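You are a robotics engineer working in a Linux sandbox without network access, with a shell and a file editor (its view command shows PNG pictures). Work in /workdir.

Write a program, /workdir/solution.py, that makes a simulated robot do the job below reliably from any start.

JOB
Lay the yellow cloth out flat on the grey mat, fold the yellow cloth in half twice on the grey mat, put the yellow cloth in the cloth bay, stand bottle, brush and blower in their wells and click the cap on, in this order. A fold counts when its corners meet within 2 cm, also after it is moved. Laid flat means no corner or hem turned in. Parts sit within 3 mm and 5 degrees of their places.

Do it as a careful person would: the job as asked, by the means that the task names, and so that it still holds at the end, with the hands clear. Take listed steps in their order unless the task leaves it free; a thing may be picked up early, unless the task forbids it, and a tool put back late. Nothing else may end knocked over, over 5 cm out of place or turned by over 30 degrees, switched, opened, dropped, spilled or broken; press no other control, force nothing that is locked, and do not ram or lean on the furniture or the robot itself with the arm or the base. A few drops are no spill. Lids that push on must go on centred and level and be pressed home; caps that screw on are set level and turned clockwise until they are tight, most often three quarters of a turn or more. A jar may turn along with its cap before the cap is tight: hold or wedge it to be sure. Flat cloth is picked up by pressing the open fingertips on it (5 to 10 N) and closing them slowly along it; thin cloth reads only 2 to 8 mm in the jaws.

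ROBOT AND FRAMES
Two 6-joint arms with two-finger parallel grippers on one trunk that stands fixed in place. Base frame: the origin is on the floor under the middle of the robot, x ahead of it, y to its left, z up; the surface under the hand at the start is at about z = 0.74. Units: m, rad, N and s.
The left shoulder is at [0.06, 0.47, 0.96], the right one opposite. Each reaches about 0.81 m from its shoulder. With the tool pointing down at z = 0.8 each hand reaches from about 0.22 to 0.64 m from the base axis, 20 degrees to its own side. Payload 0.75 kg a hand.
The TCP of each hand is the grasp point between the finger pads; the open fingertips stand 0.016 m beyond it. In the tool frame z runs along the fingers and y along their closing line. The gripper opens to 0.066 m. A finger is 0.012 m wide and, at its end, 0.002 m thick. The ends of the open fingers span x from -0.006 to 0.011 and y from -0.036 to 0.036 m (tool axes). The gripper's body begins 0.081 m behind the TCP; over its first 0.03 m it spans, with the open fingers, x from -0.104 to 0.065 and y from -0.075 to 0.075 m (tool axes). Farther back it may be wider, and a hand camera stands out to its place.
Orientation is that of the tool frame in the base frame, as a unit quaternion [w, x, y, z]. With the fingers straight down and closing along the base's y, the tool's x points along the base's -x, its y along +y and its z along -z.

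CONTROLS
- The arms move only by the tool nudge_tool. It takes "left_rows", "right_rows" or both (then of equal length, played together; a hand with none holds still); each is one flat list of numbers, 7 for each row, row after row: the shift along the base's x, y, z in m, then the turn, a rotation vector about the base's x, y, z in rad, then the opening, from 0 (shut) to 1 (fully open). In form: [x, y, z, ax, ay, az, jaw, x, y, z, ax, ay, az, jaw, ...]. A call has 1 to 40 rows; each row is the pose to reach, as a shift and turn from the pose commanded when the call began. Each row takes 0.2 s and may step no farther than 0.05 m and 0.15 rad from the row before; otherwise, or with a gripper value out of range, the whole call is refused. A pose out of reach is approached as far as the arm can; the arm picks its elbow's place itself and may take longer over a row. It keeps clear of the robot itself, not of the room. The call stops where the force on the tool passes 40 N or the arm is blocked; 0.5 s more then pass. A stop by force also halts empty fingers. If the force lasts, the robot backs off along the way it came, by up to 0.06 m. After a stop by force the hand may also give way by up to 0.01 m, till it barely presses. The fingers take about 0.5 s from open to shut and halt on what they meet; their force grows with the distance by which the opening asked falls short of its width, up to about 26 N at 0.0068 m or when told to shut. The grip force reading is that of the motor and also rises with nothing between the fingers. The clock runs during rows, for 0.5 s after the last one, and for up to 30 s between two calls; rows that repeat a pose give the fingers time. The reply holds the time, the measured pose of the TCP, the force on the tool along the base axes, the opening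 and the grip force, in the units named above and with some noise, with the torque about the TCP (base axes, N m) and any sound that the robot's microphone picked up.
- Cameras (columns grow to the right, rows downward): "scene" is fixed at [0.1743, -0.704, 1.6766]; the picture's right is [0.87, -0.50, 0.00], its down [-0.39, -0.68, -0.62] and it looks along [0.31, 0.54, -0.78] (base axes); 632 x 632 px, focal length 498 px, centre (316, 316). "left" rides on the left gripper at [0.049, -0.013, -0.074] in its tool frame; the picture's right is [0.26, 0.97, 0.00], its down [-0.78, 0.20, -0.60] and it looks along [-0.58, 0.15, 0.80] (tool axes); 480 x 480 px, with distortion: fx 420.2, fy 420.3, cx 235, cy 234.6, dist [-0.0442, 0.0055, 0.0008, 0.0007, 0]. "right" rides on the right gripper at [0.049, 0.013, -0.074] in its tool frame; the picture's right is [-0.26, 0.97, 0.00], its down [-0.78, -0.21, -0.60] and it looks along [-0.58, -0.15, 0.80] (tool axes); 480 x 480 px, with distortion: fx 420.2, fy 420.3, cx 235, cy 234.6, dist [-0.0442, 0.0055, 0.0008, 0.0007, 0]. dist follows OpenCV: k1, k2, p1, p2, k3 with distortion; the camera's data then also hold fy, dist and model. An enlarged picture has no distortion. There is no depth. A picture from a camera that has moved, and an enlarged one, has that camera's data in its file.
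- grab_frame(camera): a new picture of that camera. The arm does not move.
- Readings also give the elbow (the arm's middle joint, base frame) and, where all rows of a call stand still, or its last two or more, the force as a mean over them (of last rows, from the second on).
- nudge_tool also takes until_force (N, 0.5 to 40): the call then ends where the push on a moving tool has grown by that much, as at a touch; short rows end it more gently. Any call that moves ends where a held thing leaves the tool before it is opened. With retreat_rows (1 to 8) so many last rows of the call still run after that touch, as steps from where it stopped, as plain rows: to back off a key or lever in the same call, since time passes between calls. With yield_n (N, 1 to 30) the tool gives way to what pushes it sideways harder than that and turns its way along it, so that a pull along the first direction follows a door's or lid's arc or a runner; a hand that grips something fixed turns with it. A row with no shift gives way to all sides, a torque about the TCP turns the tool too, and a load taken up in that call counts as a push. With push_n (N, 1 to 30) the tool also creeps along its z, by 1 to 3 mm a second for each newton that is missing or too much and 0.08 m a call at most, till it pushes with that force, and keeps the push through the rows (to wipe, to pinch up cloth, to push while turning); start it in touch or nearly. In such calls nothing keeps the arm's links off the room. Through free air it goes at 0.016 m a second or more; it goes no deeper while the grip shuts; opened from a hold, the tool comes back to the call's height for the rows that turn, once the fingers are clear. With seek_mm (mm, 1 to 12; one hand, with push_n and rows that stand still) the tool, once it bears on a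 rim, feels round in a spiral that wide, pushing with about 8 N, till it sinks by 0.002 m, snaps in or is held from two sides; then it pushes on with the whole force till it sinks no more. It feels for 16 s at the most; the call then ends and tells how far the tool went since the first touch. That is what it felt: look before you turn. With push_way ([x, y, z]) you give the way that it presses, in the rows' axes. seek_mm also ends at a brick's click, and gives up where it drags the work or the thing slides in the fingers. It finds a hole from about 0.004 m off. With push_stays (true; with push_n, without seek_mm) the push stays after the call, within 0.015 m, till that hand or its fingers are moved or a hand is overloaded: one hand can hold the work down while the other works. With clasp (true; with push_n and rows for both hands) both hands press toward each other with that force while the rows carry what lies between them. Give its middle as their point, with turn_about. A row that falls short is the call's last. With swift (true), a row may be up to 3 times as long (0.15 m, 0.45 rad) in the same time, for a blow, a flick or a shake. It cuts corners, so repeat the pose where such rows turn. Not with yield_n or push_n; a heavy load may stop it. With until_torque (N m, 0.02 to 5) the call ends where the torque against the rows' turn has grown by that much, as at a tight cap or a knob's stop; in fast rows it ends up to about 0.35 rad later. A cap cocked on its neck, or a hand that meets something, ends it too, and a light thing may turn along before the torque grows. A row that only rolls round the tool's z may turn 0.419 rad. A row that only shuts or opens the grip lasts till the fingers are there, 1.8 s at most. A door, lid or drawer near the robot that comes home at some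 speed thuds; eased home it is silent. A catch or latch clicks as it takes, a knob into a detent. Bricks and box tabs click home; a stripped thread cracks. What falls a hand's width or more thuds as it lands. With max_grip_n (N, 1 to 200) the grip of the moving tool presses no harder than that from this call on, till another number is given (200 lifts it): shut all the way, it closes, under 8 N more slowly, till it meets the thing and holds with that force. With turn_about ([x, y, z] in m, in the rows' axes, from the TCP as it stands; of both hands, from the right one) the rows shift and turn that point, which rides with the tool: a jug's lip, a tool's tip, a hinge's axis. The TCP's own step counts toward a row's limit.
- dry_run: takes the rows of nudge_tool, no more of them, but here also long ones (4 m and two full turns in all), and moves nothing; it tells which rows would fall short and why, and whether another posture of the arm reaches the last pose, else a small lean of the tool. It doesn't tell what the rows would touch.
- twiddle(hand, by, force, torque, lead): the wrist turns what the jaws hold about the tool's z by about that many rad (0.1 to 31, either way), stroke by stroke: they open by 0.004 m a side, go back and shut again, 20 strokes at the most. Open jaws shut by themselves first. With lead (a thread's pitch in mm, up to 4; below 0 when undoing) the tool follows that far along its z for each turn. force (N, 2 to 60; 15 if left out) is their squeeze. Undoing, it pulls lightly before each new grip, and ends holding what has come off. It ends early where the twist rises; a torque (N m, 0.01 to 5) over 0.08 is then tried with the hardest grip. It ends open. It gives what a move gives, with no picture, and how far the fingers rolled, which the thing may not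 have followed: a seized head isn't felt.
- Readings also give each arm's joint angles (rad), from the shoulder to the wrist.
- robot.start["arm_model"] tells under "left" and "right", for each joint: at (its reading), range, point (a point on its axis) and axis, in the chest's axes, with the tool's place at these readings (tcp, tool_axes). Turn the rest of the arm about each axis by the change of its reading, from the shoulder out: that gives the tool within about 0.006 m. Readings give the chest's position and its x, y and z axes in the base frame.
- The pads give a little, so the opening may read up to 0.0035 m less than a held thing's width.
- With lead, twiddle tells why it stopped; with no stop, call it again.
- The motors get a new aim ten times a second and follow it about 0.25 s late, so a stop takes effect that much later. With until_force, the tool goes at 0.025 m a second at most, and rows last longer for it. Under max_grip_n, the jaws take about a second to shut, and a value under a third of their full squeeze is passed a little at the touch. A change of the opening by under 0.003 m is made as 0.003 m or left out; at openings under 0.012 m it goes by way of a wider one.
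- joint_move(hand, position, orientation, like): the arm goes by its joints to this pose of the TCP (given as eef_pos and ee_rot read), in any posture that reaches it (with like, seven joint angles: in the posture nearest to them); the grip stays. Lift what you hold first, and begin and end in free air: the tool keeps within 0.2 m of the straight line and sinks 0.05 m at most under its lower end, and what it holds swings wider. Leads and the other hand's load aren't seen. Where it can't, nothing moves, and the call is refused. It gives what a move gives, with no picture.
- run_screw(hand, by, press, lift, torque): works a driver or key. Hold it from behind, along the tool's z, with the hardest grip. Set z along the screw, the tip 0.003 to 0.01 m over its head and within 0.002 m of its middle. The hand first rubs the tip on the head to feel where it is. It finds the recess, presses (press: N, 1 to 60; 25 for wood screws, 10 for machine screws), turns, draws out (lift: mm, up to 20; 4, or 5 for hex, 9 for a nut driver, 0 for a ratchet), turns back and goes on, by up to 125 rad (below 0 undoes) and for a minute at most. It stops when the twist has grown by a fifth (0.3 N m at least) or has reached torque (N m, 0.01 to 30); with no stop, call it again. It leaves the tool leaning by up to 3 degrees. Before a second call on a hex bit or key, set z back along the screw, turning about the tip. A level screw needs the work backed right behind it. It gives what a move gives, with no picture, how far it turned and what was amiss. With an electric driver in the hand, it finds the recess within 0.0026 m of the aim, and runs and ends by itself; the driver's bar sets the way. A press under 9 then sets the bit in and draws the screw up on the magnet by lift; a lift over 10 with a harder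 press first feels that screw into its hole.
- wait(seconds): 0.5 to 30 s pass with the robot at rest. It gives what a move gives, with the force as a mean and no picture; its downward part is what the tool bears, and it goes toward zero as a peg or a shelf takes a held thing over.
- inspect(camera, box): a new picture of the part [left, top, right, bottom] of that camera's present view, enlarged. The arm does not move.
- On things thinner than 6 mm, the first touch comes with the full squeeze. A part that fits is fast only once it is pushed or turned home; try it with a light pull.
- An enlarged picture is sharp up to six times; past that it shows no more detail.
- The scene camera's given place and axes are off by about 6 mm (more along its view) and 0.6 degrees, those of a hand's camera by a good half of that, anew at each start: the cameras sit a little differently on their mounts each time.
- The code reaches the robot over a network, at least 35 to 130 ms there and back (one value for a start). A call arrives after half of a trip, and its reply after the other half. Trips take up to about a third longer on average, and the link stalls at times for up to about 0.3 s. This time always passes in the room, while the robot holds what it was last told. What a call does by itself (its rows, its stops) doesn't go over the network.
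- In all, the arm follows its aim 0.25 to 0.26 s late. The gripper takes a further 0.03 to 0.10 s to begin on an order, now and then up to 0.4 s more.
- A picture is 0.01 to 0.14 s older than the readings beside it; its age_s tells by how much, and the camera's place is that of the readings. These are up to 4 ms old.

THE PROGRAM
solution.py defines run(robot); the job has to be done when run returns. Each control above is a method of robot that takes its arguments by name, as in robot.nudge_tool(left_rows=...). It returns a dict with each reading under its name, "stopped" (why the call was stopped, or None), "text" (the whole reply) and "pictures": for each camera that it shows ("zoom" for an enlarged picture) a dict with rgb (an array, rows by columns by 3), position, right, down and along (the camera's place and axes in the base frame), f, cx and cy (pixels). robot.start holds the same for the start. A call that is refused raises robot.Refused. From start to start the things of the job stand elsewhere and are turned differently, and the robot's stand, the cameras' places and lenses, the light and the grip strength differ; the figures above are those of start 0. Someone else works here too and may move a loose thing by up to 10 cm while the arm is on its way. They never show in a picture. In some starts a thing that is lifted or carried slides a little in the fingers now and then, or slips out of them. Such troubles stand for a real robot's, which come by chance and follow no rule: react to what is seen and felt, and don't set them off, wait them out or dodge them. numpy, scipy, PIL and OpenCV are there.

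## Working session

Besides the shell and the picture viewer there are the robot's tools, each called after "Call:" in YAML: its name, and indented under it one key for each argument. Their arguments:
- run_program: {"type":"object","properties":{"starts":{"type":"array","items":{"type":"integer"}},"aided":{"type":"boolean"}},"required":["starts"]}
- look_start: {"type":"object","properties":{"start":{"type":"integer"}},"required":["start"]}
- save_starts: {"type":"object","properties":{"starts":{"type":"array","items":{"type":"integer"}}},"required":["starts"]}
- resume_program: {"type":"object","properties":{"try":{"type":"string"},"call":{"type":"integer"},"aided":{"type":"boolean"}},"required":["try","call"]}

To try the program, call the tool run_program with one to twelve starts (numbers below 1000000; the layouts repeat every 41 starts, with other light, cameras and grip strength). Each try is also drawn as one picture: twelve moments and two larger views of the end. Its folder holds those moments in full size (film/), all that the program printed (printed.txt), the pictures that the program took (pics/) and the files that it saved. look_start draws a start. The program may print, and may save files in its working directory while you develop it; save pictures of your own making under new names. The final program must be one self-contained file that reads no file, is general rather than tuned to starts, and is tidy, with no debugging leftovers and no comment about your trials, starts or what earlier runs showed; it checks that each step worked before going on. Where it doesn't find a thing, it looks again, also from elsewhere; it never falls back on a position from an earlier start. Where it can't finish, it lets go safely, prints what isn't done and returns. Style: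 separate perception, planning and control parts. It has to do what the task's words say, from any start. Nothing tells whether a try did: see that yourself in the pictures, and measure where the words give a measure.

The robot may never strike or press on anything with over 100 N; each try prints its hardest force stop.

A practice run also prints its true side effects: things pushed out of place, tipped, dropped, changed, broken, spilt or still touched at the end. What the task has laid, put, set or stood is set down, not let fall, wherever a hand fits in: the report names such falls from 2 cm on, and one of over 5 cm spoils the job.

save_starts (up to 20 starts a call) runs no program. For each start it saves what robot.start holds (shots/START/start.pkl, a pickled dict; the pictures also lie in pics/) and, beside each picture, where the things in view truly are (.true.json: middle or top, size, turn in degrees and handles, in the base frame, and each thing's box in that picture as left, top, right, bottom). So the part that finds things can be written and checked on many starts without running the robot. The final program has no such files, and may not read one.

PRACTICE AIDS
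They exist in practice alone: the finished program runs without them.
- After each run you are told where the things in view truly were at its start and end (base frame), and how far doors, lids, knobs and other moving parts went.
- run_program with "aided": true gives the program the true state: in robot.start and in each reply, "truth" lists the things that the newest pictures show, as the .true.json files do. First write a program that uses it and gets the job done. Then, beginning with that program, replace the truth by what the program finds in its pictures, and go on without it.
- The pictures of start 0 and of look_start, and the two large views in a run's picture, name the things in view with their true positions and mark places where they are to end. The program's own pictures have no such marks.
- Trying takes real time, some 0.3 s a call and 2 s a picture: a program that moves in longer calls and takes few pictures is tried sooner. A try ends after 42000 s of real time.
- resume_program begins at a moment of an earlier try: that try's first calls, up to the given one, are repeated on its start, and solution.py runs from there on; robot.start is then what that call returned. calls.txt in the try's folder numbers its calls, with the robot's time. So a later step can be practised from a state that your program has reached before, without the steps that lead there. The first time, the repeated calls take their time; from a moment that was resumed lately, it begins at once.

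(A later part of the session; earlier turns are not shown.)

```bash
cd /workdir; cat src/n_cloth.py
```

```text
# ======================================================================================================
# Control: the cloth
# ======================================================================================================
class ClothWork:
    """Spreads, folds and stows the cloth. Each fold is made by lifting the cloth along its middle."""

    def __init__(self, rig):
        self.rig, self.room, self.calibration = rig, rig.room, rig.calibration
        self.middle = self.calibration.mat([0.0, 0.3, TABLE])  # where the cloth is looked for first
        self.worn, self.opposite = [], False  # where corners were last let go, and whether they were opposite ones
        self.turned = False  # whether the last lay turned the cloth over, which leaves the held hem folded on top
        self.held = {}  # by hand: the bearing that the held tip points to, from the bearing that the hand faces

    # ------------------------------------------------------------------------------------------ looking
    def outline(self, hands=HANDS, distance=0.46, z=TABLE + 0.002):
        """The cloth's outline, from as many pictures as it takes to see all round it."""
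        rig, views = self.rig, []
        elsewhere = [self.calibration.mat([x, y, TABLE]) for x, y in ((0, 0), (0, 0.35), (0, -0.3), (0, 0.6), (0.25, 0.35))]
        targets = {hand: self.middle - 0.03 * unit(at_height(self.middle - SHOULDER[hand], 0)) for hand in hands}
        for tries in range(8):
            views += rig.sight(targets, distance, swing=0.4 * (tries % 3 - 1) * (tries > 1))
            outline = Outline(views, self.calibration, z)
            if not outline.found and not elsewhere:
                break
            wanted = [elsewhere.pop(0)] if not outline.found else [
                gap for gap in outline.gaps() if all(norm(gap - rig.tip(hand)) > 0.12 for hand in self.held)]
            if outline.found:
                self.middle = outline.centre
                if not wanted or tries >= 3:
                    return outline
            targets = {min(hands, key=lambda hand: norm(point - SHOULDER[hand])): point for point in wanted[::-1]}
        raise Failed("the cloth is not to be seen")

    # ------------------------------------------------------------------------------------------ holding
    def holds(self):
        return {hand: Hold.of(hand, self.rig.tool(hand)) for hand in self.held}

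    def grips(self, hand):
        return self.rig.opening[hand] > 0.0006

    def approach(self, holds, jaws=None):
        """Bring the hands over their holds, open unless `jaws` says otherwise; an idle hand gets out of the way."""
        goals = {hand: self.rig.arm(hand).joints(hover_over(hold)) for hand, hold in holds.items()}
        goals.update({hand: resting_joints(self.room, hand) for hand in HANDS if hand not in holds and hand not in self.held})
        self.rig.travel(goals, hold=1, jaws=jaws or {hand: 1.0 for hand in holds})

    def touch(self, holds, jaws, push):
        """From the hover, set the fingertips down and press."""
        rig = self.rig
        rig.glide({hand: [hold.pose.shifted(0.016 * UP)] for hand, hold in holds.items()}, 0.08, jaws=jaws)
        rig.settle({hand: hold.pose.shifted(0.013 * UP) for hand, hold in holds.items()}, 0.002, 2)
        rig.glide({hand: [hold.pose.shifted(0.002 * UP)] for hand, hold in holds.items()}, 0.05)
        rig.grip(jaws, 3, push_n=push, push_way=[0, 0, -1])

    def pinch(self, holds, jaws, push=6.0, rows=4):
        """Press the fingertips down and close them over so many rows."""
        rig = self.rig
        self.touch(holds, jaws, push)
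        for _ in range(2):
            closing = {hand: [(1e-4 * (k % 2) * UP, LEVEL, max(0, rig.jaw[hand] * (1 - (k + 1) / rows))) for k in range(rows + 2)]
                       for hand in holds}
            if not rig.send(closing):
                break
        self.held.update({hand: 0.0 for hand in holds})

    def slide_jaws(self, stays, jaw, rows, still=1, rise=0.0, lean=0.0, **options):
        """Open or shut the jaws while one finger keeps its place: the one on the side `stays`, by hand.

        Meanwhile that finger rises by `rise`, and the hand leans towards it by `lean`."""
        rig, tracks, jaws = self.rig, {}, {}
        times = np.minimum(1, np.arange(1, rows + still + 1) / rows)
        for hand, way in stays.items():
            start, first = Hold.of(hand, rig.tool(hand)), max(rig.jaw[hand], rig.opening[hand] / JAW_SPAN)
            side = np.sign(start.pose.r[:, 1] @ way)
            pivot = start.tip + side * max(first * JAW_SPAN, 0.003) / 2 * start.pose.r[:, 1]
            tracks[hand], jaws[hand] = [], first + times * (jaw - first)
            for t, opening in zip(times, jaws[hand] * JAW_SPAN):
                hold = start.at(start.tip, start.lean + lean * t ** 2 * way)
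                hold = hold.at(pivot + t ** 2 * rise * UP - side * max(opening, 0.003) / 2 * hold.pose.r[:, 1])
                tracks[hand].append(rig.arm(hand).joints(hold.pose, rig.joints[hand]))
            if any(q is None for q in tracks[hand]):
                raise Failed("the cloth is out of reach")
        rig.play({hand: np.array(track) for hand, track in tracks.items()}, jaws, **options)

    def pinch_tips(self, tips, turn=0.0):
        """Pinch tips of the cloth, after a close look at each; a pinch that comes up empty is tried wider."""
        rig = self.rig
        joints = rig.joints if self.held else None
        plans = {hand: plan_tip_pinch(self.room, hand, tip, turn, joints) for hand, tip in tips.items()}
        if None in plans.values():
            raise Failed("a corner is out of reach")
        holds = {hand: plan[0] for hand, plan in plans.items()}
        self.approach(holds)
        for hand, tip in tips.items():
            close = Outline([rig.look(hand)], self.calibration)
            near = [other for other in (close.tips if close.found else []) if norm(other.point - tip.point) < 0.025]
            if near:
                shift = min(near, key=lambda other: norm(other.point - tip.point) - 0.01 * other.score).point - tip.point
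                moved = holds[hand].at(holds[hand].tip + shift)
                holds[hand] = moved if rig.arm(hand).joints(moved.pose) is not None else holds[hand]
            elif not close.found or norm(close.points - tip.point).min() > 0.035:
                raise Failed("the corner is no longer there")
        self.pinch(holds, {hand: 0.7 for hand in holds})
        again = {hand: hold.at(hold.tip - 0.011 * tips[hand].out) for hand, hold in holds.items() if not self.grips(hand)}
        if again:
            rig.withdraw(again, 0.02)
            self.pinch(again, {hand: 0.8 for hand in again}, 8.0)
        if not all(self.grips(hand) for hand in holds):
            raise Failed("a pinch came up empty")
        self.held.update({hand: bearing(tip.out) - holds[hand].facing for hand, tip in tips.items()})

    def carry(self, stages, speed=0.14):
        """Move the holding hands through stages; fails if the cloth leaves one of them."""
        rig = self.rig
        poses = plan_carry(self.room, rig.joints, stages)
        for _ in range(3):
            stopped = rig.glide(poses, speed)
            if not all(self.grips(hand) for hand in poses):
                raise Failed("the cloth slipped out")
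            if not stopped:
                return
            reached = np.sum([[rig.tool(hand).gap(pose)[0] for pose in way] for hand, way in poses.items()], 0).argmin()
            poses = {hand: way[min(reached + 1, len(way) - 1):] for hand, way in poses.items()}
        raise Failed("the hands were stopped: " + stopped)

    def lay(self, ends, way, length, travel, trail, fullness=1.6, speed=0.11):
        """Lift the cloth clear, and lay it along `way` until the hands are at `ends`."""
        for less in np.arange(0, 0.12, 0.015):
            stages = lay_stages(ends, way, length, travel - less, trail, fullness)
            if can_hold(self.room, stages[0]):
                break
        rising = blend(self.holds(), stages[0], 0.15)
        self.carry([{hand: hold.at(at_height(hold.tip, stages[0][hand].tip[2])) for hand, hold in rising.items()}, stages[0]])
        self.rig.wait(0.8)
        self.carry(stages[1:], speed)

    def release(self, jaw, away=None):
        """Open the holding hands, each moving `away` meanwhile, and draw them back along their fingers."""
        rig, hands = self.rig, list(self.held)
        self.held = {}
        if away:
            rig.shift({hand: [away[hand]] for hand in hands}, 0.03, {hand: jaw for hand in hands})
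        else:
            rig.grip({hand: jaw for hand in hands}, 2)
        rig.withdraw(hands)

    def put_down(self):
        """After a failure: lower what is still held to the table, and let go."""
        empty = {hand: self.held.pop(hand) for hand in list(self.held) if not self.grips(hand)}
        if empty:
            self.rig.grip({hand: 0.5 for hand in empty})
            self.rig.withdraw(empty)
        if len(self.held) == 1:
            self.rig.rest(*(hand for hand in HANDS if hand not in self.held))
        holds = self.holds()
        if holds:
            middle = np.mean([hold.tip for hold in holds.values()], 0)
            height = middle[2] - TABLE
            goal = np.array([self.calibration.mat.p[0] - 0.08, 0.0 if len(holds) == 2 else -0.1 * SIDE[next(iter(holds))], 0.0])
            shift = at_height(goal - middle, 0) * min(1.0, height / 0.1) if height > 0.03 else LEVEL
            self.carry([{hand: hold.at(at_height(hold.tip + shift, TABLE + 0.012)) for hand, hold in holds.items()}])
            self.worn = [self.rig.tip(hand) for hand in holds]
            self.release(0.6)

    # ---------------------------------------------------------------------------------------- spreading
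    def span(self):
        return norm(self.rig.tip("left") - self.rig.tip("right"))

    def corner_holds(self, middle, way, span, height):
        """Holds for two corners that lead the cloth along `way`, each hand turned as its corner would have it."""
        holds = {}
        for hand, hold in self.holds().items():
            tip = at_height(middle - SIDE[hand] * span / 2 * LEFTWARD, TABLE + height)
            facing = hold.facing + wrap(bearing(way - SIDE[hand] * LEFTWARD) - hold.facing - self.held[hand])
            home = bearing(tip - SHOULDER[hand])
            holds[hand] = Hold(tip, np.clip(facing, home - 2.2, home + 2.2))
        return holds

    def take_from_heap(self, outline):
        """Draw the likeliest corner out to the right, and take the end of the hem that trails from it as well."""
        rig, mat = self.rig, self.calibration.mat
        options = [(tip.score * freshness(tip, self.worn) * np.exp(-0.3 * plan[1]) * (1.3 if hand == "right" else 1), hand, tip)
                   for tip in outline.tips for hand in HANDS for plan in [plan_tip_pinch(self.room, hand, tip)] if plan]
        if not options:
            raise Failed("no corner of the cloth is in reach")
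        _, hand, tip = max(options, key=lambda option: option[0])
        self.pinch_tips({hand: tip})
        place = np.array([mat.p[0] - 0.07, -0.03, TABLE])
        if hand == "left":
            self.drag("left", place + 0.012 * UP, 0.1)
            self.release(0.6)
            self.middle = place + 0.12 * LEFTWARD
            self.pinch_tips({"right": self.outline(["left"], 0.4).tip_near(place - 0.02 * LEFTWARD)})
        for hang in (True,) if self.worn else (False, True):
            self.drag("right", place - (0.17 if hang else 0.07) * LEFTWARD + 0.07 * UP, 0.07, 0.5 * LEFTWARD, hang)
            self.middle = at_height(rig.tip("right") + 0.17 * LEFTWARD, TABLE)
            outline = self.outline(["left"], 0.42)
            tip = second_corner(self.room, outline, rig.tip("right"), rig.joints, hang)
            if tip is not None:
                self.pinch_tips({"left": tip})
                return outline
        raise Failed("no second corner is in reach")

    def drag(self, hand, goal, lift, lean=LEVEL, hang=False):
        """Lift a held tip and draw it to the goal, where it points to the right. With `hang`, the cloth first hangs from it."""
        hold = self.holds()[hand]
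        home = bearing(goal - SHOULDER[hand])
        end = Hold(goal, np.clip(hold.facing + wrap(-np.pi / 2 - hold.facing - self.held[hand]), home - 1.9, home + 1.9), lean)
        if hang:
            self.lay({hand: end}, -LEFTWARD, 0.29, 0.36, 0.0, speed=0.16)
        else:
            ways = [hold.towards(end, t) for t in (0.25, 0.7)]
            self.carry([{hand: way.at(at_height(way.tip, TABLE + lift))} for way in ways] + [{hand: end}])

    def stretch(self, middle, way):
        """Draw the two held corners apart until the cloth between them is taut. Gives their distance."""
        self.carry([self.corner_holds(middle, way, max(0.2, min(self.span(), 0.27)), 0.1)])
        for _ in range(10):
            before = self.span()
            self.rig.grip({"left": 0.0}, 10, push_n=3, push_way=[0, 1, 0])
            if not all(self.grips(hand) for hand in HANDS):
                raise Failed("the cloth slipped out")
            if self.span() < before + 0.006 or self.span() > 0.35:
                break
        return self.span()

    def spread_once(self, outline, square):
        """Take two corners, let the cloth hang from them, and lay it down again, with each face up in turn.

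        What is turned under comes on top when the cloth is turned over, and there it unrolls as it trails."""
        if square is not None:
            candidates = side_candidates(outline, square, self.worn, self.turned)
        else:
            candidates = apex_candidates(outline, self.worn) if self.opposite else edge_candidates(outline, self.worn, self.turned)
        tips, self.opposite = choose_pair(self.room, candidates), False
        if tips is None:
            self.turned = False
            outline = self.take_from_heap(outline)
        else:
            self.pinch_tips(tips, edge_turn(tips))
        left, right = (self.rig.tip(hand) for hand in HANDS)
        out = AHEAD * (1 if np.cross(left - right, outline.centre - right)[2] > 0 else -1)
        middle = cloth_place(self.room, -1)
        if square is not None and tips is not None:
            span = 0.305 - sum(0.014 if tip.square else 0.022 for tip in tips.values())
        else:
            span = self.stretch(np.array([middle[0], -0.02, 0]), out) - 0.008
            if span > 0.33:
                self.carry([self.corner_holds(np.array([middle[0], -0.02, 0]) + 0.04 * out, out, span, 0.012)])
                self.worn, self.opposite = [self.rig.tip(hand) - 0.015 * SIDE[hand] * LEFTWARD for hand in HANDS], True
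                self.turned = False
                self.release(0.6)
                return
        self.turned = not self.turned
        way = -out if self.turned else out
        self.v = dict(flip=self.turned, away=way[0] > 0, span=span, **{hand[0]: tips is not None and tips[hand].square for hand in HANDS})
        for end, travel in lay_places(self.room, way):
            ends = self.corner_holds(end, out, span - 0.006, 0.016 if self.turned else 0.006)
            if can_hold(self.room, ends):
                break
        self.lay(ends, way, 0.275 if self.turned else 0.285, travel, 0.3 * (way[0] < 0), self.fullness, 0.15)
        self.worn = [end.tip + 0.01 * unit(way - SIDE[hand] * LEFTWARD) for hand, end in ends.items()]
        self.release(0.5)
        self.middle = at_height(end - 0.14 * way, TABLE)

    def stroke(self, strokes):
        """Press the shut fingertips down and slide them along."""
        rig = self.rig
        firsts, shut = {hand: first for hand, (first, _) in strokes.items()}, {hand: 0.0 for hand in strokes}
        self.approach(firsts, shut)
        self.touch(firsts, shut, 5.0)
        for _ in range(3):
            rig.glide({hand: [last.at(at_height(last.tip, rig.tip(hand)[2])).pose] for hand, (_, last) in strokes.items()},
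                      0.05, push_n=5.0, push_way=[0, 0, -1])
            if all(norm((rig.tip(hand) - last.tip)[:2]) < 0.002 for hand, (_, last) in strokes.items()):
                break
        rig.glide({hand: [rig.tool(hand).shifted(0.015 * UP), hover_over(last)] for hand, (_, last) in strokes.items()}, 0.1)

    def draw(self, outline, square, middle):
        """Draw the cloth over the mat. That pulls out its pleats, and unrolls what is turned under at its trailing end."""
        self.stroke(plan_drag(self.room, outline, square, middle))
        self.worn, self.middle = [point + middle - square.pose.p for point in self.worn], middle

    def unskew(self, outline, square, skew):
        self.stroke(plan_unskew(self.room, outline, square, skew))

    def sweep(self, square, corner):
        """Sweep a corner that is turned up outwards, while the other hand holds the far end of its hem down."""
        self.stroke(plan_sweep(self.room, square, corner))

    def on_mat(self, points):
        return np.abs(self.calibration.mat.inv()(points)[:, :2]).max() < MAT_HALF

    def spread(self):
        """Lay the cloth and tidy it, again and again, until it is flat on the mat. Gives its outline."""
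        steps, way, trailing = [], 1, 0
        for _ in range(self.rounds):
            outline = self.outline()
            square = Square(outline, way * AHEAD) if outline.area > 0.62 * CLOTH_SIDE ** 2 else None
            square = square if square is not None and square.support > 0.3 else None
            try:
                if square is None or len(steps) >= 9 or square.support < 0.42 or square.lack.max() > (0.06 if steps else 0.11):
                    steps, way, trailing = [], 1, 0
                    self.spread_once(outline, square)
                    continue
                faults = square.faults(0.007 + 0.0006 * len(steps))
                ends = {place: np.sign(square.rim[place][0] - square.pose.p[0]) for place in faults}
                if trailing in ends.values():
                    steps.append("plough")
                    self.plough(square, [place for place in faults if ends[place] == trailing])
                    trailing = 0
                elif faults or not self.on_mat(square.corners):
                    way = -ends[max(faults, key=lambda place: square.lack[place])] if faults and steps else 1
                    goals = {way: draw_goal(self.room, square, way, 0.01 + 2 * square.lack.max()) for way in (1, -1)}
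                    way = way if way * (goals[way] - square.pose.p)[0] > 0.012 else -way
                    steps.append("draw")
                    self.draw(outline, square, goals[way])
                    trailing = -way
                elif abs(square.skew) > 0.021 and steps.count("unskew") < 3:
                    steps.append("unskew")
                    self.unskew(outline, square, square.skew)
                else:
                    return outline
            except Failed as trouble:
                print("spreading:", trouble)
                self.put_down()
        raise Failed("the cloth does not lie flat")

    # ------------------------------------------------------------------------------------------ folding
    def fold_first(self, sheet):
        """Pinch the cloth at the middles of its left and right edges, lift it, turn it, and lay both halves down together.

        The strip then points at the robot, with its fold on the right."""
        near_right, far_right, far_left, near_left = sheet.corners
        edges = {"left": (near_left + far_left) / 2, "right": (near_right + far_right) / 2}
        points = {hand: edge + SIDE[hand] * 0.011 * sheet.across for hand, edge in edges.items()}
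        holds = plan_fold_pinches(self.room, points, np.pi / 2)
        self.approach(holds)
        self.pinch(holds, {hand: 0.55 for hand in HANDS})
        self.rig.shift({hand: [0.012 * UP] for hand in HANDS}, 0.02)
        if not all(self.grips(hand) for hand in holds):
            raise Failed("a pinch came up empty")
        crease, turn = strip_place(self.room), wrap(np.pi - bearing(points["left"] - points["right"]))
        ends = {hand: Hold(crease + SIDE[hand] * self.span() / 2 * AHEAD + 0.008 * UP, hold.facing + turn) for hand, hold in holds.items()}
        self.lay(ends, -LEFTWARD, 0.142, 0.175, 0.45, 1.8)
        if self.roll:
            self.held = {}
            self.slide_jaws({hand: LEFTWARD for hand in HANDS}, 0.25, 3, still=0)
            self.carry_open = {hand: Hold.of(hand, self.rig.tool(hand)) for hand in HANDS}
            self.rig.glide({hand: [clear_hold(self.room, hand, hold.at(at_height(hold.tip - far * LEFTWARD, TABLE + high), 0.1 * LEFTWARD))[0].pose
                                   for far, high in ((0.006, self.roll + 0.003), (0.022, self.roll))] for hand, hold in self.carry_open.items()}, 0.03)
            self.rig.withdraw(HANDS)
        else:
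            self.release(0.2, {hand: -0.004 * LEFTWARD for hand in HANDS})
        self.middle = crease + 0.065 * LEFTWARD

    def scoop(self, hand, scoop, skim):
        """From the hover, feel for the mat, skim over it in under the edge, and shut the upper finger on the cloth."""
        rig, floor = self.rig, 0.0
        rig.glide({hand: [scoop.pose(-0.016, 0.012)]}, 0.08)
        for _ in range(2):
            aim = floor - 0.003
            rig.glide({hand: [scoop.pose(-0.016, aim)]}, 0.04)
            floor = rig.tip(hand)[2] - scoop.pose(0, 0)(TIP)[2]
            if floor > aim + 0.0015:
                break
        for depth in (-0.013, scoop.depth / 2, scoop.depth):
            rig.glide({hand: [scoop.pose(depth, floor + skim + 0.25 * max(0, depth - 0.008))]}, 0.03)
        self.slide_jaws({hand: -scoop.inward}, 0.0, 4, still=2, rise=0.003)
        self.held[hand] = 0.0

    def take_near_end(self, strip):
        """Clamp the strip's near end between the fingers, from both sides. Gives the scoops.

        The open side lies too flat for that, so the right hand first gathers it into an arch."""
        rig, way, across = self.rig, strip.ahead, strip.across
        spare = np.clip(2 * (strip.sides[3] - STRIP_WIDTH), 0, 0.012)  # how far one layer may lie short of the other
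        scoops = {"left": plan_scoop(self.room, "left", strip.corners[3] + 0.029 * way, -across, way, 0.03 + spare, 0.013 + spare),
                  "right": plan_scoop(self.room, "right", strip.corners[0] + 0.02 * way, across, way, 0.034, 0.026)}
        helper = Hold(scoops["left"].edge - (0.04 + spare) * across, bearing(across), 0.45 * across)
        jaws = {hand: scoop.opening / JAW_SPAN for hand, scoop in scoops.items()}
        rig.travel({"left": rig.arm("left").joints(scoops["left"].hover), "right": rig.arm("right").joints(hover_over(helper))},
                   hold=1, jaws={**jaws, "right": 0.76})
        self.touch({"right": helper}, {"right": 0.76}, 6.0)
        rig.grip({"right": 0.545}, 3)
        self.scoop("left", scoops["left"], 0.001)
        rig.shift({"right": [0.006 * UP]}, 0.03)
        rig.grip({"right": 0.76})
        rig.withdraw(["right"])
        rig.shift({"left": [0.008 * UP]}, 0.03)
        rig.travel({"right": rig.arm("right").joints(scoops["right"].hover)}, hold=1, jaws=jaws)
        self.scoop("right", scoops["right"], 0.0035)
        rig.shift({hand: [0.008 * UP] for hand in HANDS}, 0.05)
        if not all(self.grips(hand) for hand in HANDS):
            raise Failed("a clamp came up empty")
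        return scoops

    def fold_second(self, strip):
        """Turn the strip's near end over on to its far end."""
        rig, way, across = self.rig, strip.ahead, strip.across
        scoops = self.take_near_end(strip)
        inset = (scoops["left"].edge - strip.corners[3]) @ way
        far = at_height(strip.corners[2] - (inset - self.beyond) * way - (scoops["left"].depth - self.wider) * across, TABLE + self.high)
        slack = STRIP_WIDTH - scoops["left"].depth - 0.004 - (rig.tip("left") - rig.tip("right")) @ across
        rig.shift({"left": [0.002 * across], "right": [-np.clip(slack, 0.008, 0.04) * across]}, 0.04)
        apart = rig.tip("right") - rig.tip("left")
        for back in np.arange(0, 0.04, 0.012):
            tips = {"left": far - back * way}
            tips["right"] = at_height(tips["left"] + (apart @ across + 0.002) * across - (apart @ way) * way, TABLE + 0.022)
            joints = {hand: rig.arm(hand).joints(rig.tool(hand).shifted(-back * way), rig.joints[hand]) for hand in HANDS}
            flips = {hand: q is not None and plan_flip(self.room, hand, q, tips[hand], scoops[hand]) for hand, q in joints.items()}
            if all(flips.values()):
                break
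        else:
            raise Failed("the strip's far end is out of reach")
        self.v = dict(back=back, slack=slack, apart=-apart @ across)
        if back:
            rig.shift({hand: [-back * way] for hand in HANDS}, 0.05)
        rig.glide({hand: poses[:13] for hand, poses in flips.items()}, 0.1)
        moved = self.far_end_shift(strip, flips)
        rig.glide({hand: [pose.shifted(moved) for pose in poses[13:]] for hand, poses in flips.items()}, 0.06)
        rig.settle({hand: poses[-1].shifted(moved) for hand, poses in flips.items()}, 0.0015, 2)
        self.let_out(scoops)
        self.middle = strip.centre + CLOTH_SIDE / 4 * way

    def far_end_shift(self, strip, flips):
        return LEVEL

    def slip_out(self, hand, scoop):
        """Open a clamp a little, and draw it out sideways."""
        del self.held[hand]
        self.slide_jaws({hand: -scoop.inward}, 0.25, 3)
        self.rig.shift({hand: [0.004 * UP - (scoop.depth + 0.016) * unit(at_height(self.rig.tool(hand).r[:, 2], 0))]}, 0.04)

    def let_out(self, scoops):
        """Take the clamps out one by one, while the other hand keeps the cloth from following."""
        rig, left = self.rig, scoops["left"]
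        place = rig.tip("left") + 0.016 * left.inward
        self.slip_out("left", left)
        rig.shift({"left": [0.022 * UP]}, 0.08, {"left": 0.0})
        rig.shift({"left": [at_height(place - back * left.way - rig.tip("left"), 0) for back in (0, 0.01, 0.02)]}, 0.08)
        rig.shift({"left": [(TABLE - rig.tip("left")[2]) * UP]}, 0.06)
        self.slip_out("right", scoops["right"])
        rig.shift({hand: [0.028 * UP] for hand in HANDS}, 0.06)
        rig.withdraw(HANDS, 0.03)

    def pinch_edge(self, hand, edge, inward, jaw):
        """Press one fingertip on the cloth and keep it there, while the other pushes the edge against it."""
        rig = self.rig
        self.approach({hand: plan_edge_pinch(self.room, hand, edge, inward, jaw * JAW_SPAN)})
        close = Outline([rig.look(hand)], self.calibration, TABLE + 0.004)
        offsets = close.points[close.known] - edge if close.found else np.zeros((0, 3))
        near = offsets[(np.abs(offsets @ np.cross(inward, UP)) < 0.012) & (np.abs(offsets @ inward) < 0.025)]
        if not len(near):
            raise Failed("the cloth is no longer there")
        self.touch({hand: plan_edge_pinch(self.room, hand, edge + (near @ inward).min() * inward, inward, jaw * JAW_SPAN)}, {hand: jaw}, 8.0)
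        self.slide_jaws({hand: inward}, 0.0, 10, still=2, lean=0.2)
        self.held[hand] = 0.0

    def stow(self, square):
        """Take the folded cloth by its right edge, and draw it over the case's wall into the bay."""
        v, case = dict(jaw=0.8, low=0.05), self.room.case
        self.pinch_edge("right", (square.corners[0] + square.corners[1]) / 2, square.across, v["jaw"])
        hold = self.holds()["right"]
        end = Hold(case.p, hold.facing + wrap(bearing(case.r[:, 1]) - bearing(square.across)))
        top, last = CASE_TOP + v["low"], v["jaw"] * JAW_SPAN - 0.102
        way = ((0.15, top, 0.4), (0.06, top, 0.4), (0.01, CASE_TOP + 0.035, 0.4), (last + 0.015, CASE_TOP + 0.005, 0.4), (last, BAY_FLOOR + 0.012, 0.3))
        self.carry([{"right": hold.at(hold.tip - 0.02 * square.across + 0.03 * UP)}]
                   + [{"right": end.at(case([0, y, z]), lean * case.r[:, 1])} for y, z, lean in way], 0.08)
        self.release(0.35, {"right": -0.008 * case.r[:, 1] + 0.004 * UP})
        self.middle = case([0, 0, TABLE])
```

```bash
cd /workdir; cat src/l_plan_cloth.py
```

```text
# ======================================================================================================
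# Planning: holding and laying the cloth
# ======================================================================================================
LEANS = np.array([LEVEL] + [size * heading(k * np.pi / 6) for size in np.arange(0.08, 1.15, 0.08) for k in range(12)])


class Hold:
    """Where the fingertips are, the bearing that the hand faces, and the level vector that its fingers lean to."""

    def __init__(self, tip, facing, lean=LEVEL):
        self.tip, self.facing, self.lean = np.asarray(tip, float), facing, lean
        turn = rot_exp(np.cross(lean, UP)) @ tool_turn(facing)
        self.pose = Pose(self.tip - turn @ TIP, turn)

    @staticmethod
    def of(hand, pose):
        level = at_height(pose.r[:, 2], 0)
        lean = unit(level) * np.arctan2(norm(level), -pose.r[2, 2])
        home = bearing(pose.p - SHOULDER[hand])
        facing = bearing(-rot_exp(np.cross(UP, lean)) @ pose.r[:, 0])
        return Hold(pose(TIP), home + wrap(facing - home), lean)

    def at(self, tip, lean=None):
        return Hold(tip, self.facing, self.lean if lean is None else lean)

    def towards(self, other, t):
        return Hold(*(a + t * (b - a) for a, b in zip((self.tip, self.facing, self.lean), (other.tip, other.facing, other.lean))))


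def plan_pinch(room, hand, point, facing, slop=0.0, turn=0.0, joints=None, both_ways=True):
    """A hold with both fingertips level at the point, and its cost; None if there is none.

    The hand faces `facing` or its opposite within `slop`, and must be able to turn by `turn` afterwards."""
    home, options = bearing(point - SHOULDER[hand]), []
    for flip in (0, np.pi) if both_ways else (0,):
        for off in 0.15 * np.arange(-int(slop / 0.15), int(slop / 0.15) + 1):
            roll = wrap(facing + flip + off - home)
            twist = 0.12 * (abs(roll) + abs(roll + turn)) + 2 * max(0, abs(roll) - 2.2, abs(roll + turn) - 2.2)
            options += [(2 * abs(off) + abs(tilt) + twist, home + roll, tilt) for tilt in np.arange(-0.6, 0.85, 0.1)]
    for cost, facing, tilt in sorted(options):
        hold = Hold(point, facing, tilt * heading(facing))
        if all(room.admits(hand, pose, 0.045, 0.008, joints) is not None for pose in (hold.pose, hover_over(hold))):
            return hold, cost
    return None


def hover_over(hold):
    return hold.pose.shifted(-0.05 * hold.pose.r[:, 2])


def plan_tip_pinch(room, hand, tip, turn=0.0, joints=None):
    """Pinch a tip from its two sides: a ridge that runs out to a corner does not curl it."""
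    return plan_pinch(room, hand, tip.point - 0.018 * tip.out, bearing(tip.out), 0.95, turn, joints)


def plan_fold_pinches(room, points, turn, flips=(0, np.pi)):
    """Holds at two points that close across the line between them, leaned apart as far as the arms need."""
    inward = {hand: SIDE[hand] * unit(points["left"] - points["right"]) for hand in HANDS}
    options = {hand: [] for hand in HANDS}
    for hand, point in points.items():
        home = bearing(point - SHOULDER[hand])
        for roll in (wrap(bearing(inward[hand]) + flip - home) for flip in flips):
            twist = 0.12 * (abs(roll) + abs(roll + turn)) + 2 * max(0, abs(roll) - 2.4, abs(roll + turn) - 2.2)
            for lean in np.arange(-0.2, 0.95, 0.1):
                hold = Hold(point, home + roll, lean * inward[hand])
                ends = [room.admits(hand, pose, 0.04, 0.008) for pose in (hold.pose, hover_over(hold))]
                if all(q is not None for q in ends):
                    options[hand].append((twist + (2 if hand == "left" else 1) * (abs(lean) + lean ** 2), hold, ends[0]))
    for left, right in sorted(product(*options.values()), key=lambda pair: pair[0][0] + pair[1][0]):
        if room.arms_apart({"left": left[2], "right": right[2]}) >= ARM_GAP + 0.015:
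            return {"left": left[1], "right": right[1]}
    raise Failed("the cloth is out of reach")


def clear_hold(room, hand, hold, last=LEVEL, joints=None):
    """The hold, leaned no more than reach and clearance need; with the added lean and the joint readings."""
    for extra in LEANS[np.argsort(norm(LEANS) + 0.5 * norm(LEANS - last))]:
        leaned = hold.at(hold.tip, hold.lean + extra)
        q = room.admits(hand, leaned.pose, 0.022, 0.008, joints)
        if q is not None:
            return leaned, extra, q
    raise Failed(f"the {hand} hand cannot hold the cloth there")


def blend(first, last, t):
    """Holds on the way between two stages; two hands swing round their middle."""
    holds = {hand: first[hand].towards(hold, t) for hand, hold in last.items()}
    if len(holds) == 1:
        return holds
    a, b, now = (at_height(stage["left"].tip - stage["right"].tip, 0) for stage in (first, last, holds))
    line = heading(bearing(a) + t * wrap(bearing(b) - bearing(a))) * ((1 - t) * norm(a) + t * norm(b))
    return {hand: hold.at(hold.tip - SIDE[hand] * (line - now) / 2) for hand, hold in holds.items()}


def plan_carry(room, joints, stages):
    """Poses that take the hands from their joint readings through stages of holds."""
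    last = {hand: Hold.of(hand, room.calibration.arm[hand].tool(joints[hand])) for hand in stages[0]}
    poses, extras = {hand: [] for hand in last}, {hand: LEVEL for hand in last}
    for stage in stages:
        steps = 1 + int(max(max(norm(hold.tip - last[hand].tip) / 0.04, abs(hold.facing - last[hand].facing) / 0.25)
                            for hand, hold in stage.items()))
        for t in np.arange(1, steps + 1) / steps:
            holds = blend(last, stage, t)
            middle = np.mean([hold.tip for hold in holds.values()], 0)
            for apart in np.arange(0, 0.9, 0.12):
                found = {hand: clear_hold(room, hand, hold.at(hold.tip, hold.lean + apart * unit(at_height(middle - hold.tip, 0))),
                                          extras[hand], joints if len(holds) == 1 else None) for hand, hold in holds.items()}
                if len(holds) == 1 or room.arms_apart({hand: found[hand][2] for hand in HANDS}) >= ARM_GAP:
                    break
            for hand, (hold, extras[hand], _) in found.items():
                poses[hand].append(hold.pose)
        last = stage
    return poses


def lay_stages(ends, way, length, travel, trail, fullness=1.6):
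    """Stages that lay cloth, hanging `length` below the fingertips, along `way` and keep it taut meanwhile.

    Towards the end the fingers lean back at the cloth by `trail`."""
    angles = np.linspace(0, np.pi / 2, 9)
    curve = [(0.0, 1 + 0.03 / length)] + [(0.06 + 0.94 * np.sin(a) ** (2 / fullness), abs(np.cos(a)) ** (2 / fullness)) for a in angles]
    return [{hand: end.at(end.tip - travel * (1 - along) * way + high * length * UP, end.lean - trail * max(0, 1 - high) * way)
             for hand, end in ends.items()} for along, high in curve]


def can_hold(room, holds):
    try:
        return all(clear_hold(room, hand, hold) for hand, hold in holds.items())
    except Failed:
        return False


def edge_turn(tips):
    """The turn that brings the edge between the hands' tips across the robot."""
    return wrap(np.pi / 2 - bearing(tips["left"].point - tips["right"].point))


def freshness(tip, worn, turned=False):
    """Corners that were just held are pleated, or folded if the cloth was turned over, and better left to hang."""
    return 1.0 if all(norm(tip.point - point) > 0.06 for point in worn) else 0.3 if turned else 0.75 if tip.square else 0.45


def edge_candidates(outline, worn, turned):
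    """Pairs of tips, each with how likely they end one edge of the cloth and are good to hold."""
    pairs = []
    for a, b in permutations(outline.tips, 2):
        edge, span = outline.between(a, b), norm(b.point - a.point)
        if (0.23 if outline.area < 0.45 * CLOTH_SIDE ** 2 else 0.17) < span < 0.345 and len(edge) * outline.CELL < 1.5 * span:
            bulge = np.abs((edge - a.point) @ np.cross(unit(b.point - a.point), UP)).max()
            ends = np.prod([tip.score * (1 + 0.3 * tip.square) * freshness(tip, worn, turned) for tip in (a, b)])
            pairs.append((ends * np.clip((span - 0.05) / 0.24, 0, 1) * np.exp(-(bulge / 0.055) ** 2), a, b))
    return [pair for pair in pairs if pair[0] > 0.07]


def second_corner(room, outline, held, joints, hung):
    """The tip for the left hand, while the right holds cloth that trails from it; or None.

    The end of a hem is preferred. Once the cloth has hung, its farthest point is a corner for certain."""
    held, options = at_height(held, TABLE), []
    farthest = outline.tip_near(outline.points[norm(outline.points - held).argmax()])
    for tip in outline.tips + [farthest]:
        apart = norm(tip.point - held)
        plan = apart > 0.13 and plan_tip_pinch(room, "left", tip, 0.0, joints)
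        if plan:
            worth = np.sqrt(tip.score) * np.exp(-(max(0, apart - 0.27) / 0.06) ** 2) * np.interp((tip.point - held)[0], [0.04, 0.12], [1, 0.35])
            options.append(((max(worth, 0.55) if hung and tip is farthest else worth) * np.exp(-0.3 * plan[1]), tip))
    return max((option for option in options if option[0] > 0.03), key=lambda option: option[0], default=(0, None))[1]


def apex_candidates(outline, ends):
    """With two opposite corners lying at `ends`: each of them with the point that lies farthest off their line."""
    offsets = (outline.points - ends[0]) @ np.cross(unit(ends[1] - ends[0]), UP)
    ends = [outline.tip_near(end) for end in ends]
    apexes = [outline.tip_near(outline.points[k]) for k in (offsets.argmin(), offsets.argmax()) if abs(offsets[k]) > 0.06]
    return [(abs(offsets[apex.index]) * (0.5 + apex.score) * (0.5 + end.score), apex, end)
            for apex in apexes for end in ends if 0.15 < norm(apex.point - end.point) < 0.345]


def choose_pair(room, candidates):
    """The best of the pairs of tips that the hands can take, by hand; or None."""
    best = (0.0, None)
    for quality, a, b in sorted(candidates, key=lambda pair: -pair[0]):
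        for tips in ({"left": a, "right": b}, {"left": b, "right": a}):
            turn = edge_turn(tips)
            if abs(turn) < 2.0 and quality > best[0]:
                plans = [plan_tip_pinch(room, hand, tip, turn) for hand, tip in tips.items()]
                if None not in plans and room.arms_apart({hand: room.calibration.arm[hand].joints(plan[0].pose)
                                                          for hand, plan in zip(tips, plans)}) > ARM_GAP:
                    value = quality * np.exp(-0.12 * (abs(turn) + plans[0][1] + plans[1][1]))
                    best = max(best, (value, tips), key=lambda option: option[0])
    return best[1]


def side_candidates(outline, square, worn, turned):
    """The ends of each side of a cloth that lies about square, with how good they are to hold."""
    tips = [outline.tip_near(outline.points[norm(outline.points - corner).argmin()]) for corner in square.corners]
    worth = [np.exp(-norm(tip.point - corner) / 0.035) * freshness(tip, worn, turned) for tip, corner in zip(tips, square.corners)]
    return [(worth[k - 1] * worth[k], tips[k - 1], tips[k]) for k in range(4)]


def plan_stroke(room, hand, start, end, leaning=LEVEL):
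    """Holds for the shut fingertips at both ends of a stroke, leaned about as asked; or None."""
    home = bearing(start - SHOULDER[hand])
    facing = home + wrap(bearing(end - start) + np.pi / 2 - home, np.pi)
    for lean in leaning + LEANS[norm(LEANS + leaning) < 0.9]:
        first, last = Hold(start, facing, lean), Hold(end, facing, lean)
        if all(room.admits(hand, pose, 0.0, 0.005) is not None for hold in (last, first) for pose in (hold.pose, hover_over(hold))):
            return first, last
    return None


def stroke_start(outline, square, corner):
    """Where a fingertip has a firm hold on the cloth beside a corner."""
    return outline.points[norm(outline.points - square.corners[corner]).argmin()] - 0.028 * square.outward(16 * corner)


def plan_drag(room, outline, square, middle):
    """Strokes beside the two leading corners that draw the cloth ahead or back, until it lies squared up at `middle`."""
    mat, way, strokes = room.calibration.mat, np.sign((middle - square.pose.p)[0]), {}
    for hand, corner in zip(HANDS, (2, 1) if way > 0 else (3, 0)):
        start = stroke_start(outline, square, corner)
        end = middle + mat.r @ ([way * CLOTH_SIDE / 2, -SIDE[hand] * (CLOTH_SIDE / 2 + 0.001), 0] + square.pose.r.T @ (start - square.corners[corner]))
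        options = (plan_stroke(room, hand, start - inset * AHEAD, end - inset * AHEAD) for inset in way * np.arange(0, 0.06, 0.006))
        strokes[hand] = next((stroke for stroke in options if stroke), None)
    if None in strokes.values():
        raise Failed("the cloth's corners are out of reach")
    return strokes


def plan_unskew(room, outline, square, skew):
    """Strokes that draw two opposite corners apart, so far as to take this much skew out of the cloth."""
    length, strokes = CLOTH_SIDE * abs(skew) / np.sqrt(8), {}
    for hand, corner in zip(HANDS, (3, 1) if skew > 0 else (2, 0)):
        start, out = stroke_start(outline, square, corner), square.outward(16 * corner)
        options = (plan_stroke(room, hand, start - inset * AHEAD, start + length * out - inset * AHEAD) for inset in np.arange(0, 0.08, 0.008))
        strokes[hand] = next((stroke for stroke in options if stroke), None)
    if None in strokes.values():
        raise Failed("the cloth's corners are out of reach")
    return strokes


def plan_sweep(room, square, corner):
    """A stroke along the near or far hem out to a corner, and one on the spot at the hem's other end."""
    point, other, lack = square.corners[corner], square.corners[3 - corner], square.lack[16 * corner]
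    along, inward = unit(other - point), unit(square.corners[corner ^ 1] - point)
    hand, helper = HANDS[::1 if corner > 1 else -1]
    sweep = plan_stroke(room, hand, point + min(2 * lack + 0.025, 0.11) * along + np.clip(lack, 0.016, 0.035) * inward,
                        point + 0.005 * along + 0.013 * inward)
    for inset, lean in product(np.arange(0.035, 0.08, 0.01), np.arange(0, 0.7, 0.15)) if sweep else ():
        place = other - 0.035 * along + inset * inward
        still = plan_stroke(room, helper, place, place + 1e-4 * along, -lean * along)
        if still and room.arms_apart({side: room.calibration.arm[side].joints(hover_over(hold))
                                      for side, hold in ((hand, sweep[0]), (helper, still[0]))}) > ARM_GAP:
            return {hand: sweep, helper: still}
    raise Failed("the corner is out of reach")


class Clamp:
    """A hand that comes from the side, for a grip on the cloth's two faces.

    The fingers lean by `lean` to the bearing `azimuth`; with `roll` at a quarter turn, one is over the other."""

    def __init__(self, tip, azimuth, lean, roll):
        self.tip, self.azimuth, self.lean, self.roll = tip, azimuth, lean, roll
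        self.pose = Hold(tip, azimuth + roll, lean * heading(azimuth)).pose

    @staticmethod
    def of(hand, pose):
        hold = Hold.of(hand, pose)
        return Clamp(hold.tip, bearing(hold.lean), norm(hold.lean), wrap(hold.facing - bearing(hold.lean)))


class Scoop:
    """The way of a clamp's lower fingertip in under an edge, near the end of a strip that runs along `way`."""

    def __init__(self, edge, inward, way, opening, depth, lean=0.8, slant=0.15):
        self.edge, self.inward, self.way, self.opening, self.depth = edge, inward, way, opening, depth
        self.lean, self.along = lean, np.cos(slant) * inward - np.sin(slant) * way

    def pose(self, depth, height):
        """With the lower fingertip so far inside the edge, and so high over the table."""
        upper = np.cos(self.lean) * self.along + np.sin(self.lean) * UP
        tip = at_height(self.edge + depth * self.inward, TABLE + height) + (self.opening / 2 + 0.002) * upper
        return Clamp(tip, bearing(self.along), self.lean, np.sign(np.cross(self.inward, self.way)[2]) * np.pi / 2).pose

    @property
    def hover(self):
        return self.pose(-0.025, 0.035)


def plan_scoop(room, hand, *place):
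    """The scoop with the first lean and slant that the arm can make."""
    for slant, lean in product((0.15, 0.0, 0.3, -0.15, -0.3), (0.8, 0.7)):
        scoop = Scoop(*place, lean, slant)
        if all(room.admits(hand, pose, scoop.opening, 0.0) is not None
               for pose in (scoop.pose(-0.016, 0.003), scoop.pose(scoop.depth, 0.003), scoop.hover)):
            return scoop
    raise Failed("the cloth's edge is out of reach")


def flip_poses(first, last, count=16):
    """Poses on a high arc from one clamp to another, rolling over on the way."""
    poses = []
    for t in np.arange(1, count + 1) / count:
        cosine, sine = np.cos(np.pi * t), abs(np.sin(np.pi * t))
        along, high = 0.5 - 0.5 * np.sign(cosine) * abs(cosine) ** 1.54, sine ** 1.54
        rolled = 0.5 + 0.5 * np.sign(2 * t - 1) * abs(2 * t - 1) ** 1.3
        poses.append(Clamp(first.tip + along * (last.tip - first.tip) + (0.5 * high * norm(last.tip - first.tip) + 0.006 * sine) * UP,
                           first.azimuth + along * wrap(last.azimuth - first.azimuth),
                           first.lean + t * (last.lean - first.lean) + 0.3 * high, first.roll + rolled * (last.roll - first.roll)).pose)
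    return poses


def plan_flip(room, hand, q, tip, scoop):
    """Poses that take a clamp from the joint readings q to `tip` and turn it over, as fully as the arm can; or None."""
    arm = room.calibration.arm[hand]
    first = Clamp.of(hand, arm.tool(q))
    options = product(np.arange(-0.1, 0.75, 0.1), (0.75, 0.85, 0.95, 1.05), np.arange(0, 0.75, 0.1))
    for slant, lean, short in sorted(options, key=lambda how: abs(how[0] - 0.15) + 0.5 * abs(how[1] - 0.85) + 0.8 * how[2]):
        last = Clamp(tip, bearing(np.cos(slant) * scoop.inward + np.sin(slant) * scoop.way), lean,
                     first.roll + np.sign(first.roll) * (np.pi - short))
        end = arm.joints(last.pose)
        if end is None or abs(end[5]) > 2.85 or arm.joints(last.pose.shifted(0.015 * unit(at_height(tip - SHOULDER[hand], 0)))) is None:
            continue
        if room.clearance(hand, end, 0.02) > 0.003:
            poses = flip_poses(first, last)
            path = straight_path(arm, q, poses)
            if path is not None and min(room.clearance(hand, step, 0.003) for step in path[::2]) > 0:
                return poses
    return None


def plan_edge_pinch(room, hand, edge, inward, opening):
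    """A hold with one fingertip on the table before a thick edge, and the other on top of the cloth."""
    home = bearing(edge - SHOULDER[hand])
    facing = home + wrap(bearing(inward) + np.pi / 2 - home, np.pi)
    for tilt in np.arange(0, 0.7, 0.1):
        hold = Hold(edge + (opening / 2 - 0.008) * inward + 0.003 * UP, facing, (0.02 + 0.006 / opening) * inward + tilt * heading(facing))
        if all(room.admits(hand, pose, opening, 0.005) is not None for pose in (hold.pose.shifted(0.03 * inward), hover_over(hold), hold.pose)):
            return hold
    raise Failed("the cloth's edge is out of reach")


def room_ahead(room, ys, gap):
    """How far ahead cloth may come at these places across the robot, with a gap to the leaflet."""
    normal, foot = room.leaflet.r[:, 0], room.leaflet.p
    return min(foot[0] - (gap + (y - foot[1]) * normal[1]) / normal[0] for y in ys)


def cloth_place(room, way):
    """The farthest (way 1) or nearest (-1) place for the flat cloth's middle: on the mat, and where both hands reach."""
    mat = room.calibration.mat
    y = np.clip(-0.06, mat.p[1] - 0.03, mat.p[1] + 0.03)
    reached = SHOULDER["left"][0] + np.sqrt(0.69 ** 2 - (SHOULDER["left"][1] - y - CLOTH_SIDE / 2 + 0.02) ** 2) + 0.03
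    far = min(mat.p[0] + 0.03, max(mat.p[0] - 0.022, reached - CLOTH_SIDE / 2),
              room_ahead(room, y + CLOTH_SIDE / 2 * np.array([1, -1]), 0.018) - CLOTH_SIDE / 2)
    near = mat.p[0] - 0.034
    return np.array([max(far, near) if way > 0 else near, y, TABLE])


def lay_places(room, way):
    """Where the middle between the hands may end a lay along `way`, with the length of their way there; the best first."""
    mat = room.calibration.mat
    if way[0] < 0:
        y, x = cloth_place(room, -1)[1], max(mat.p[0] - 0.198, 0.258)
        return [(np.array([x, y, 0]), min(0.34, room_ahead(room, (y - 0.15, y + 0.15), 0.01) - x))]
    y = np.clip(-0.04, mat.p[1] - 0.03, mat.p[1] + 0.045)
    return [(np.array([x, y, 0]), x - 0.262) for x in min(0.605, room_ahead(room, (y - 0.15, y + 0.15), 0.04)) - np.arange(0, 0.08, 0.015)]


def draw_goal(room, square, way, length):
    """Where to draw the cloth to; for a draw of this length back towards the robot it may leave the mat."""
    goal = cloth_place(room, way)
    if way < 0:
        goal[0] = max(min(goal[0], square.pose.p[0] - length), goal[0] - 0.028, 0.392)
    return goal


def strip_place(room):
    """Where the middle of the first fold is to lie, for the strip to be on the mat and both its ends in reach."""
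    mat = room.calibration.mat
    y = min(-0.125, mat.p[1] + 0.048)
    x = min(0.44, room_ahead(room, (y, y + CLOTH_SIDE / 2), 0.035) - CLOTH_SIDE / 2)
    return np.array([max(x, mat.p[0] - 0.04, 0.405), y, TABLE])
```

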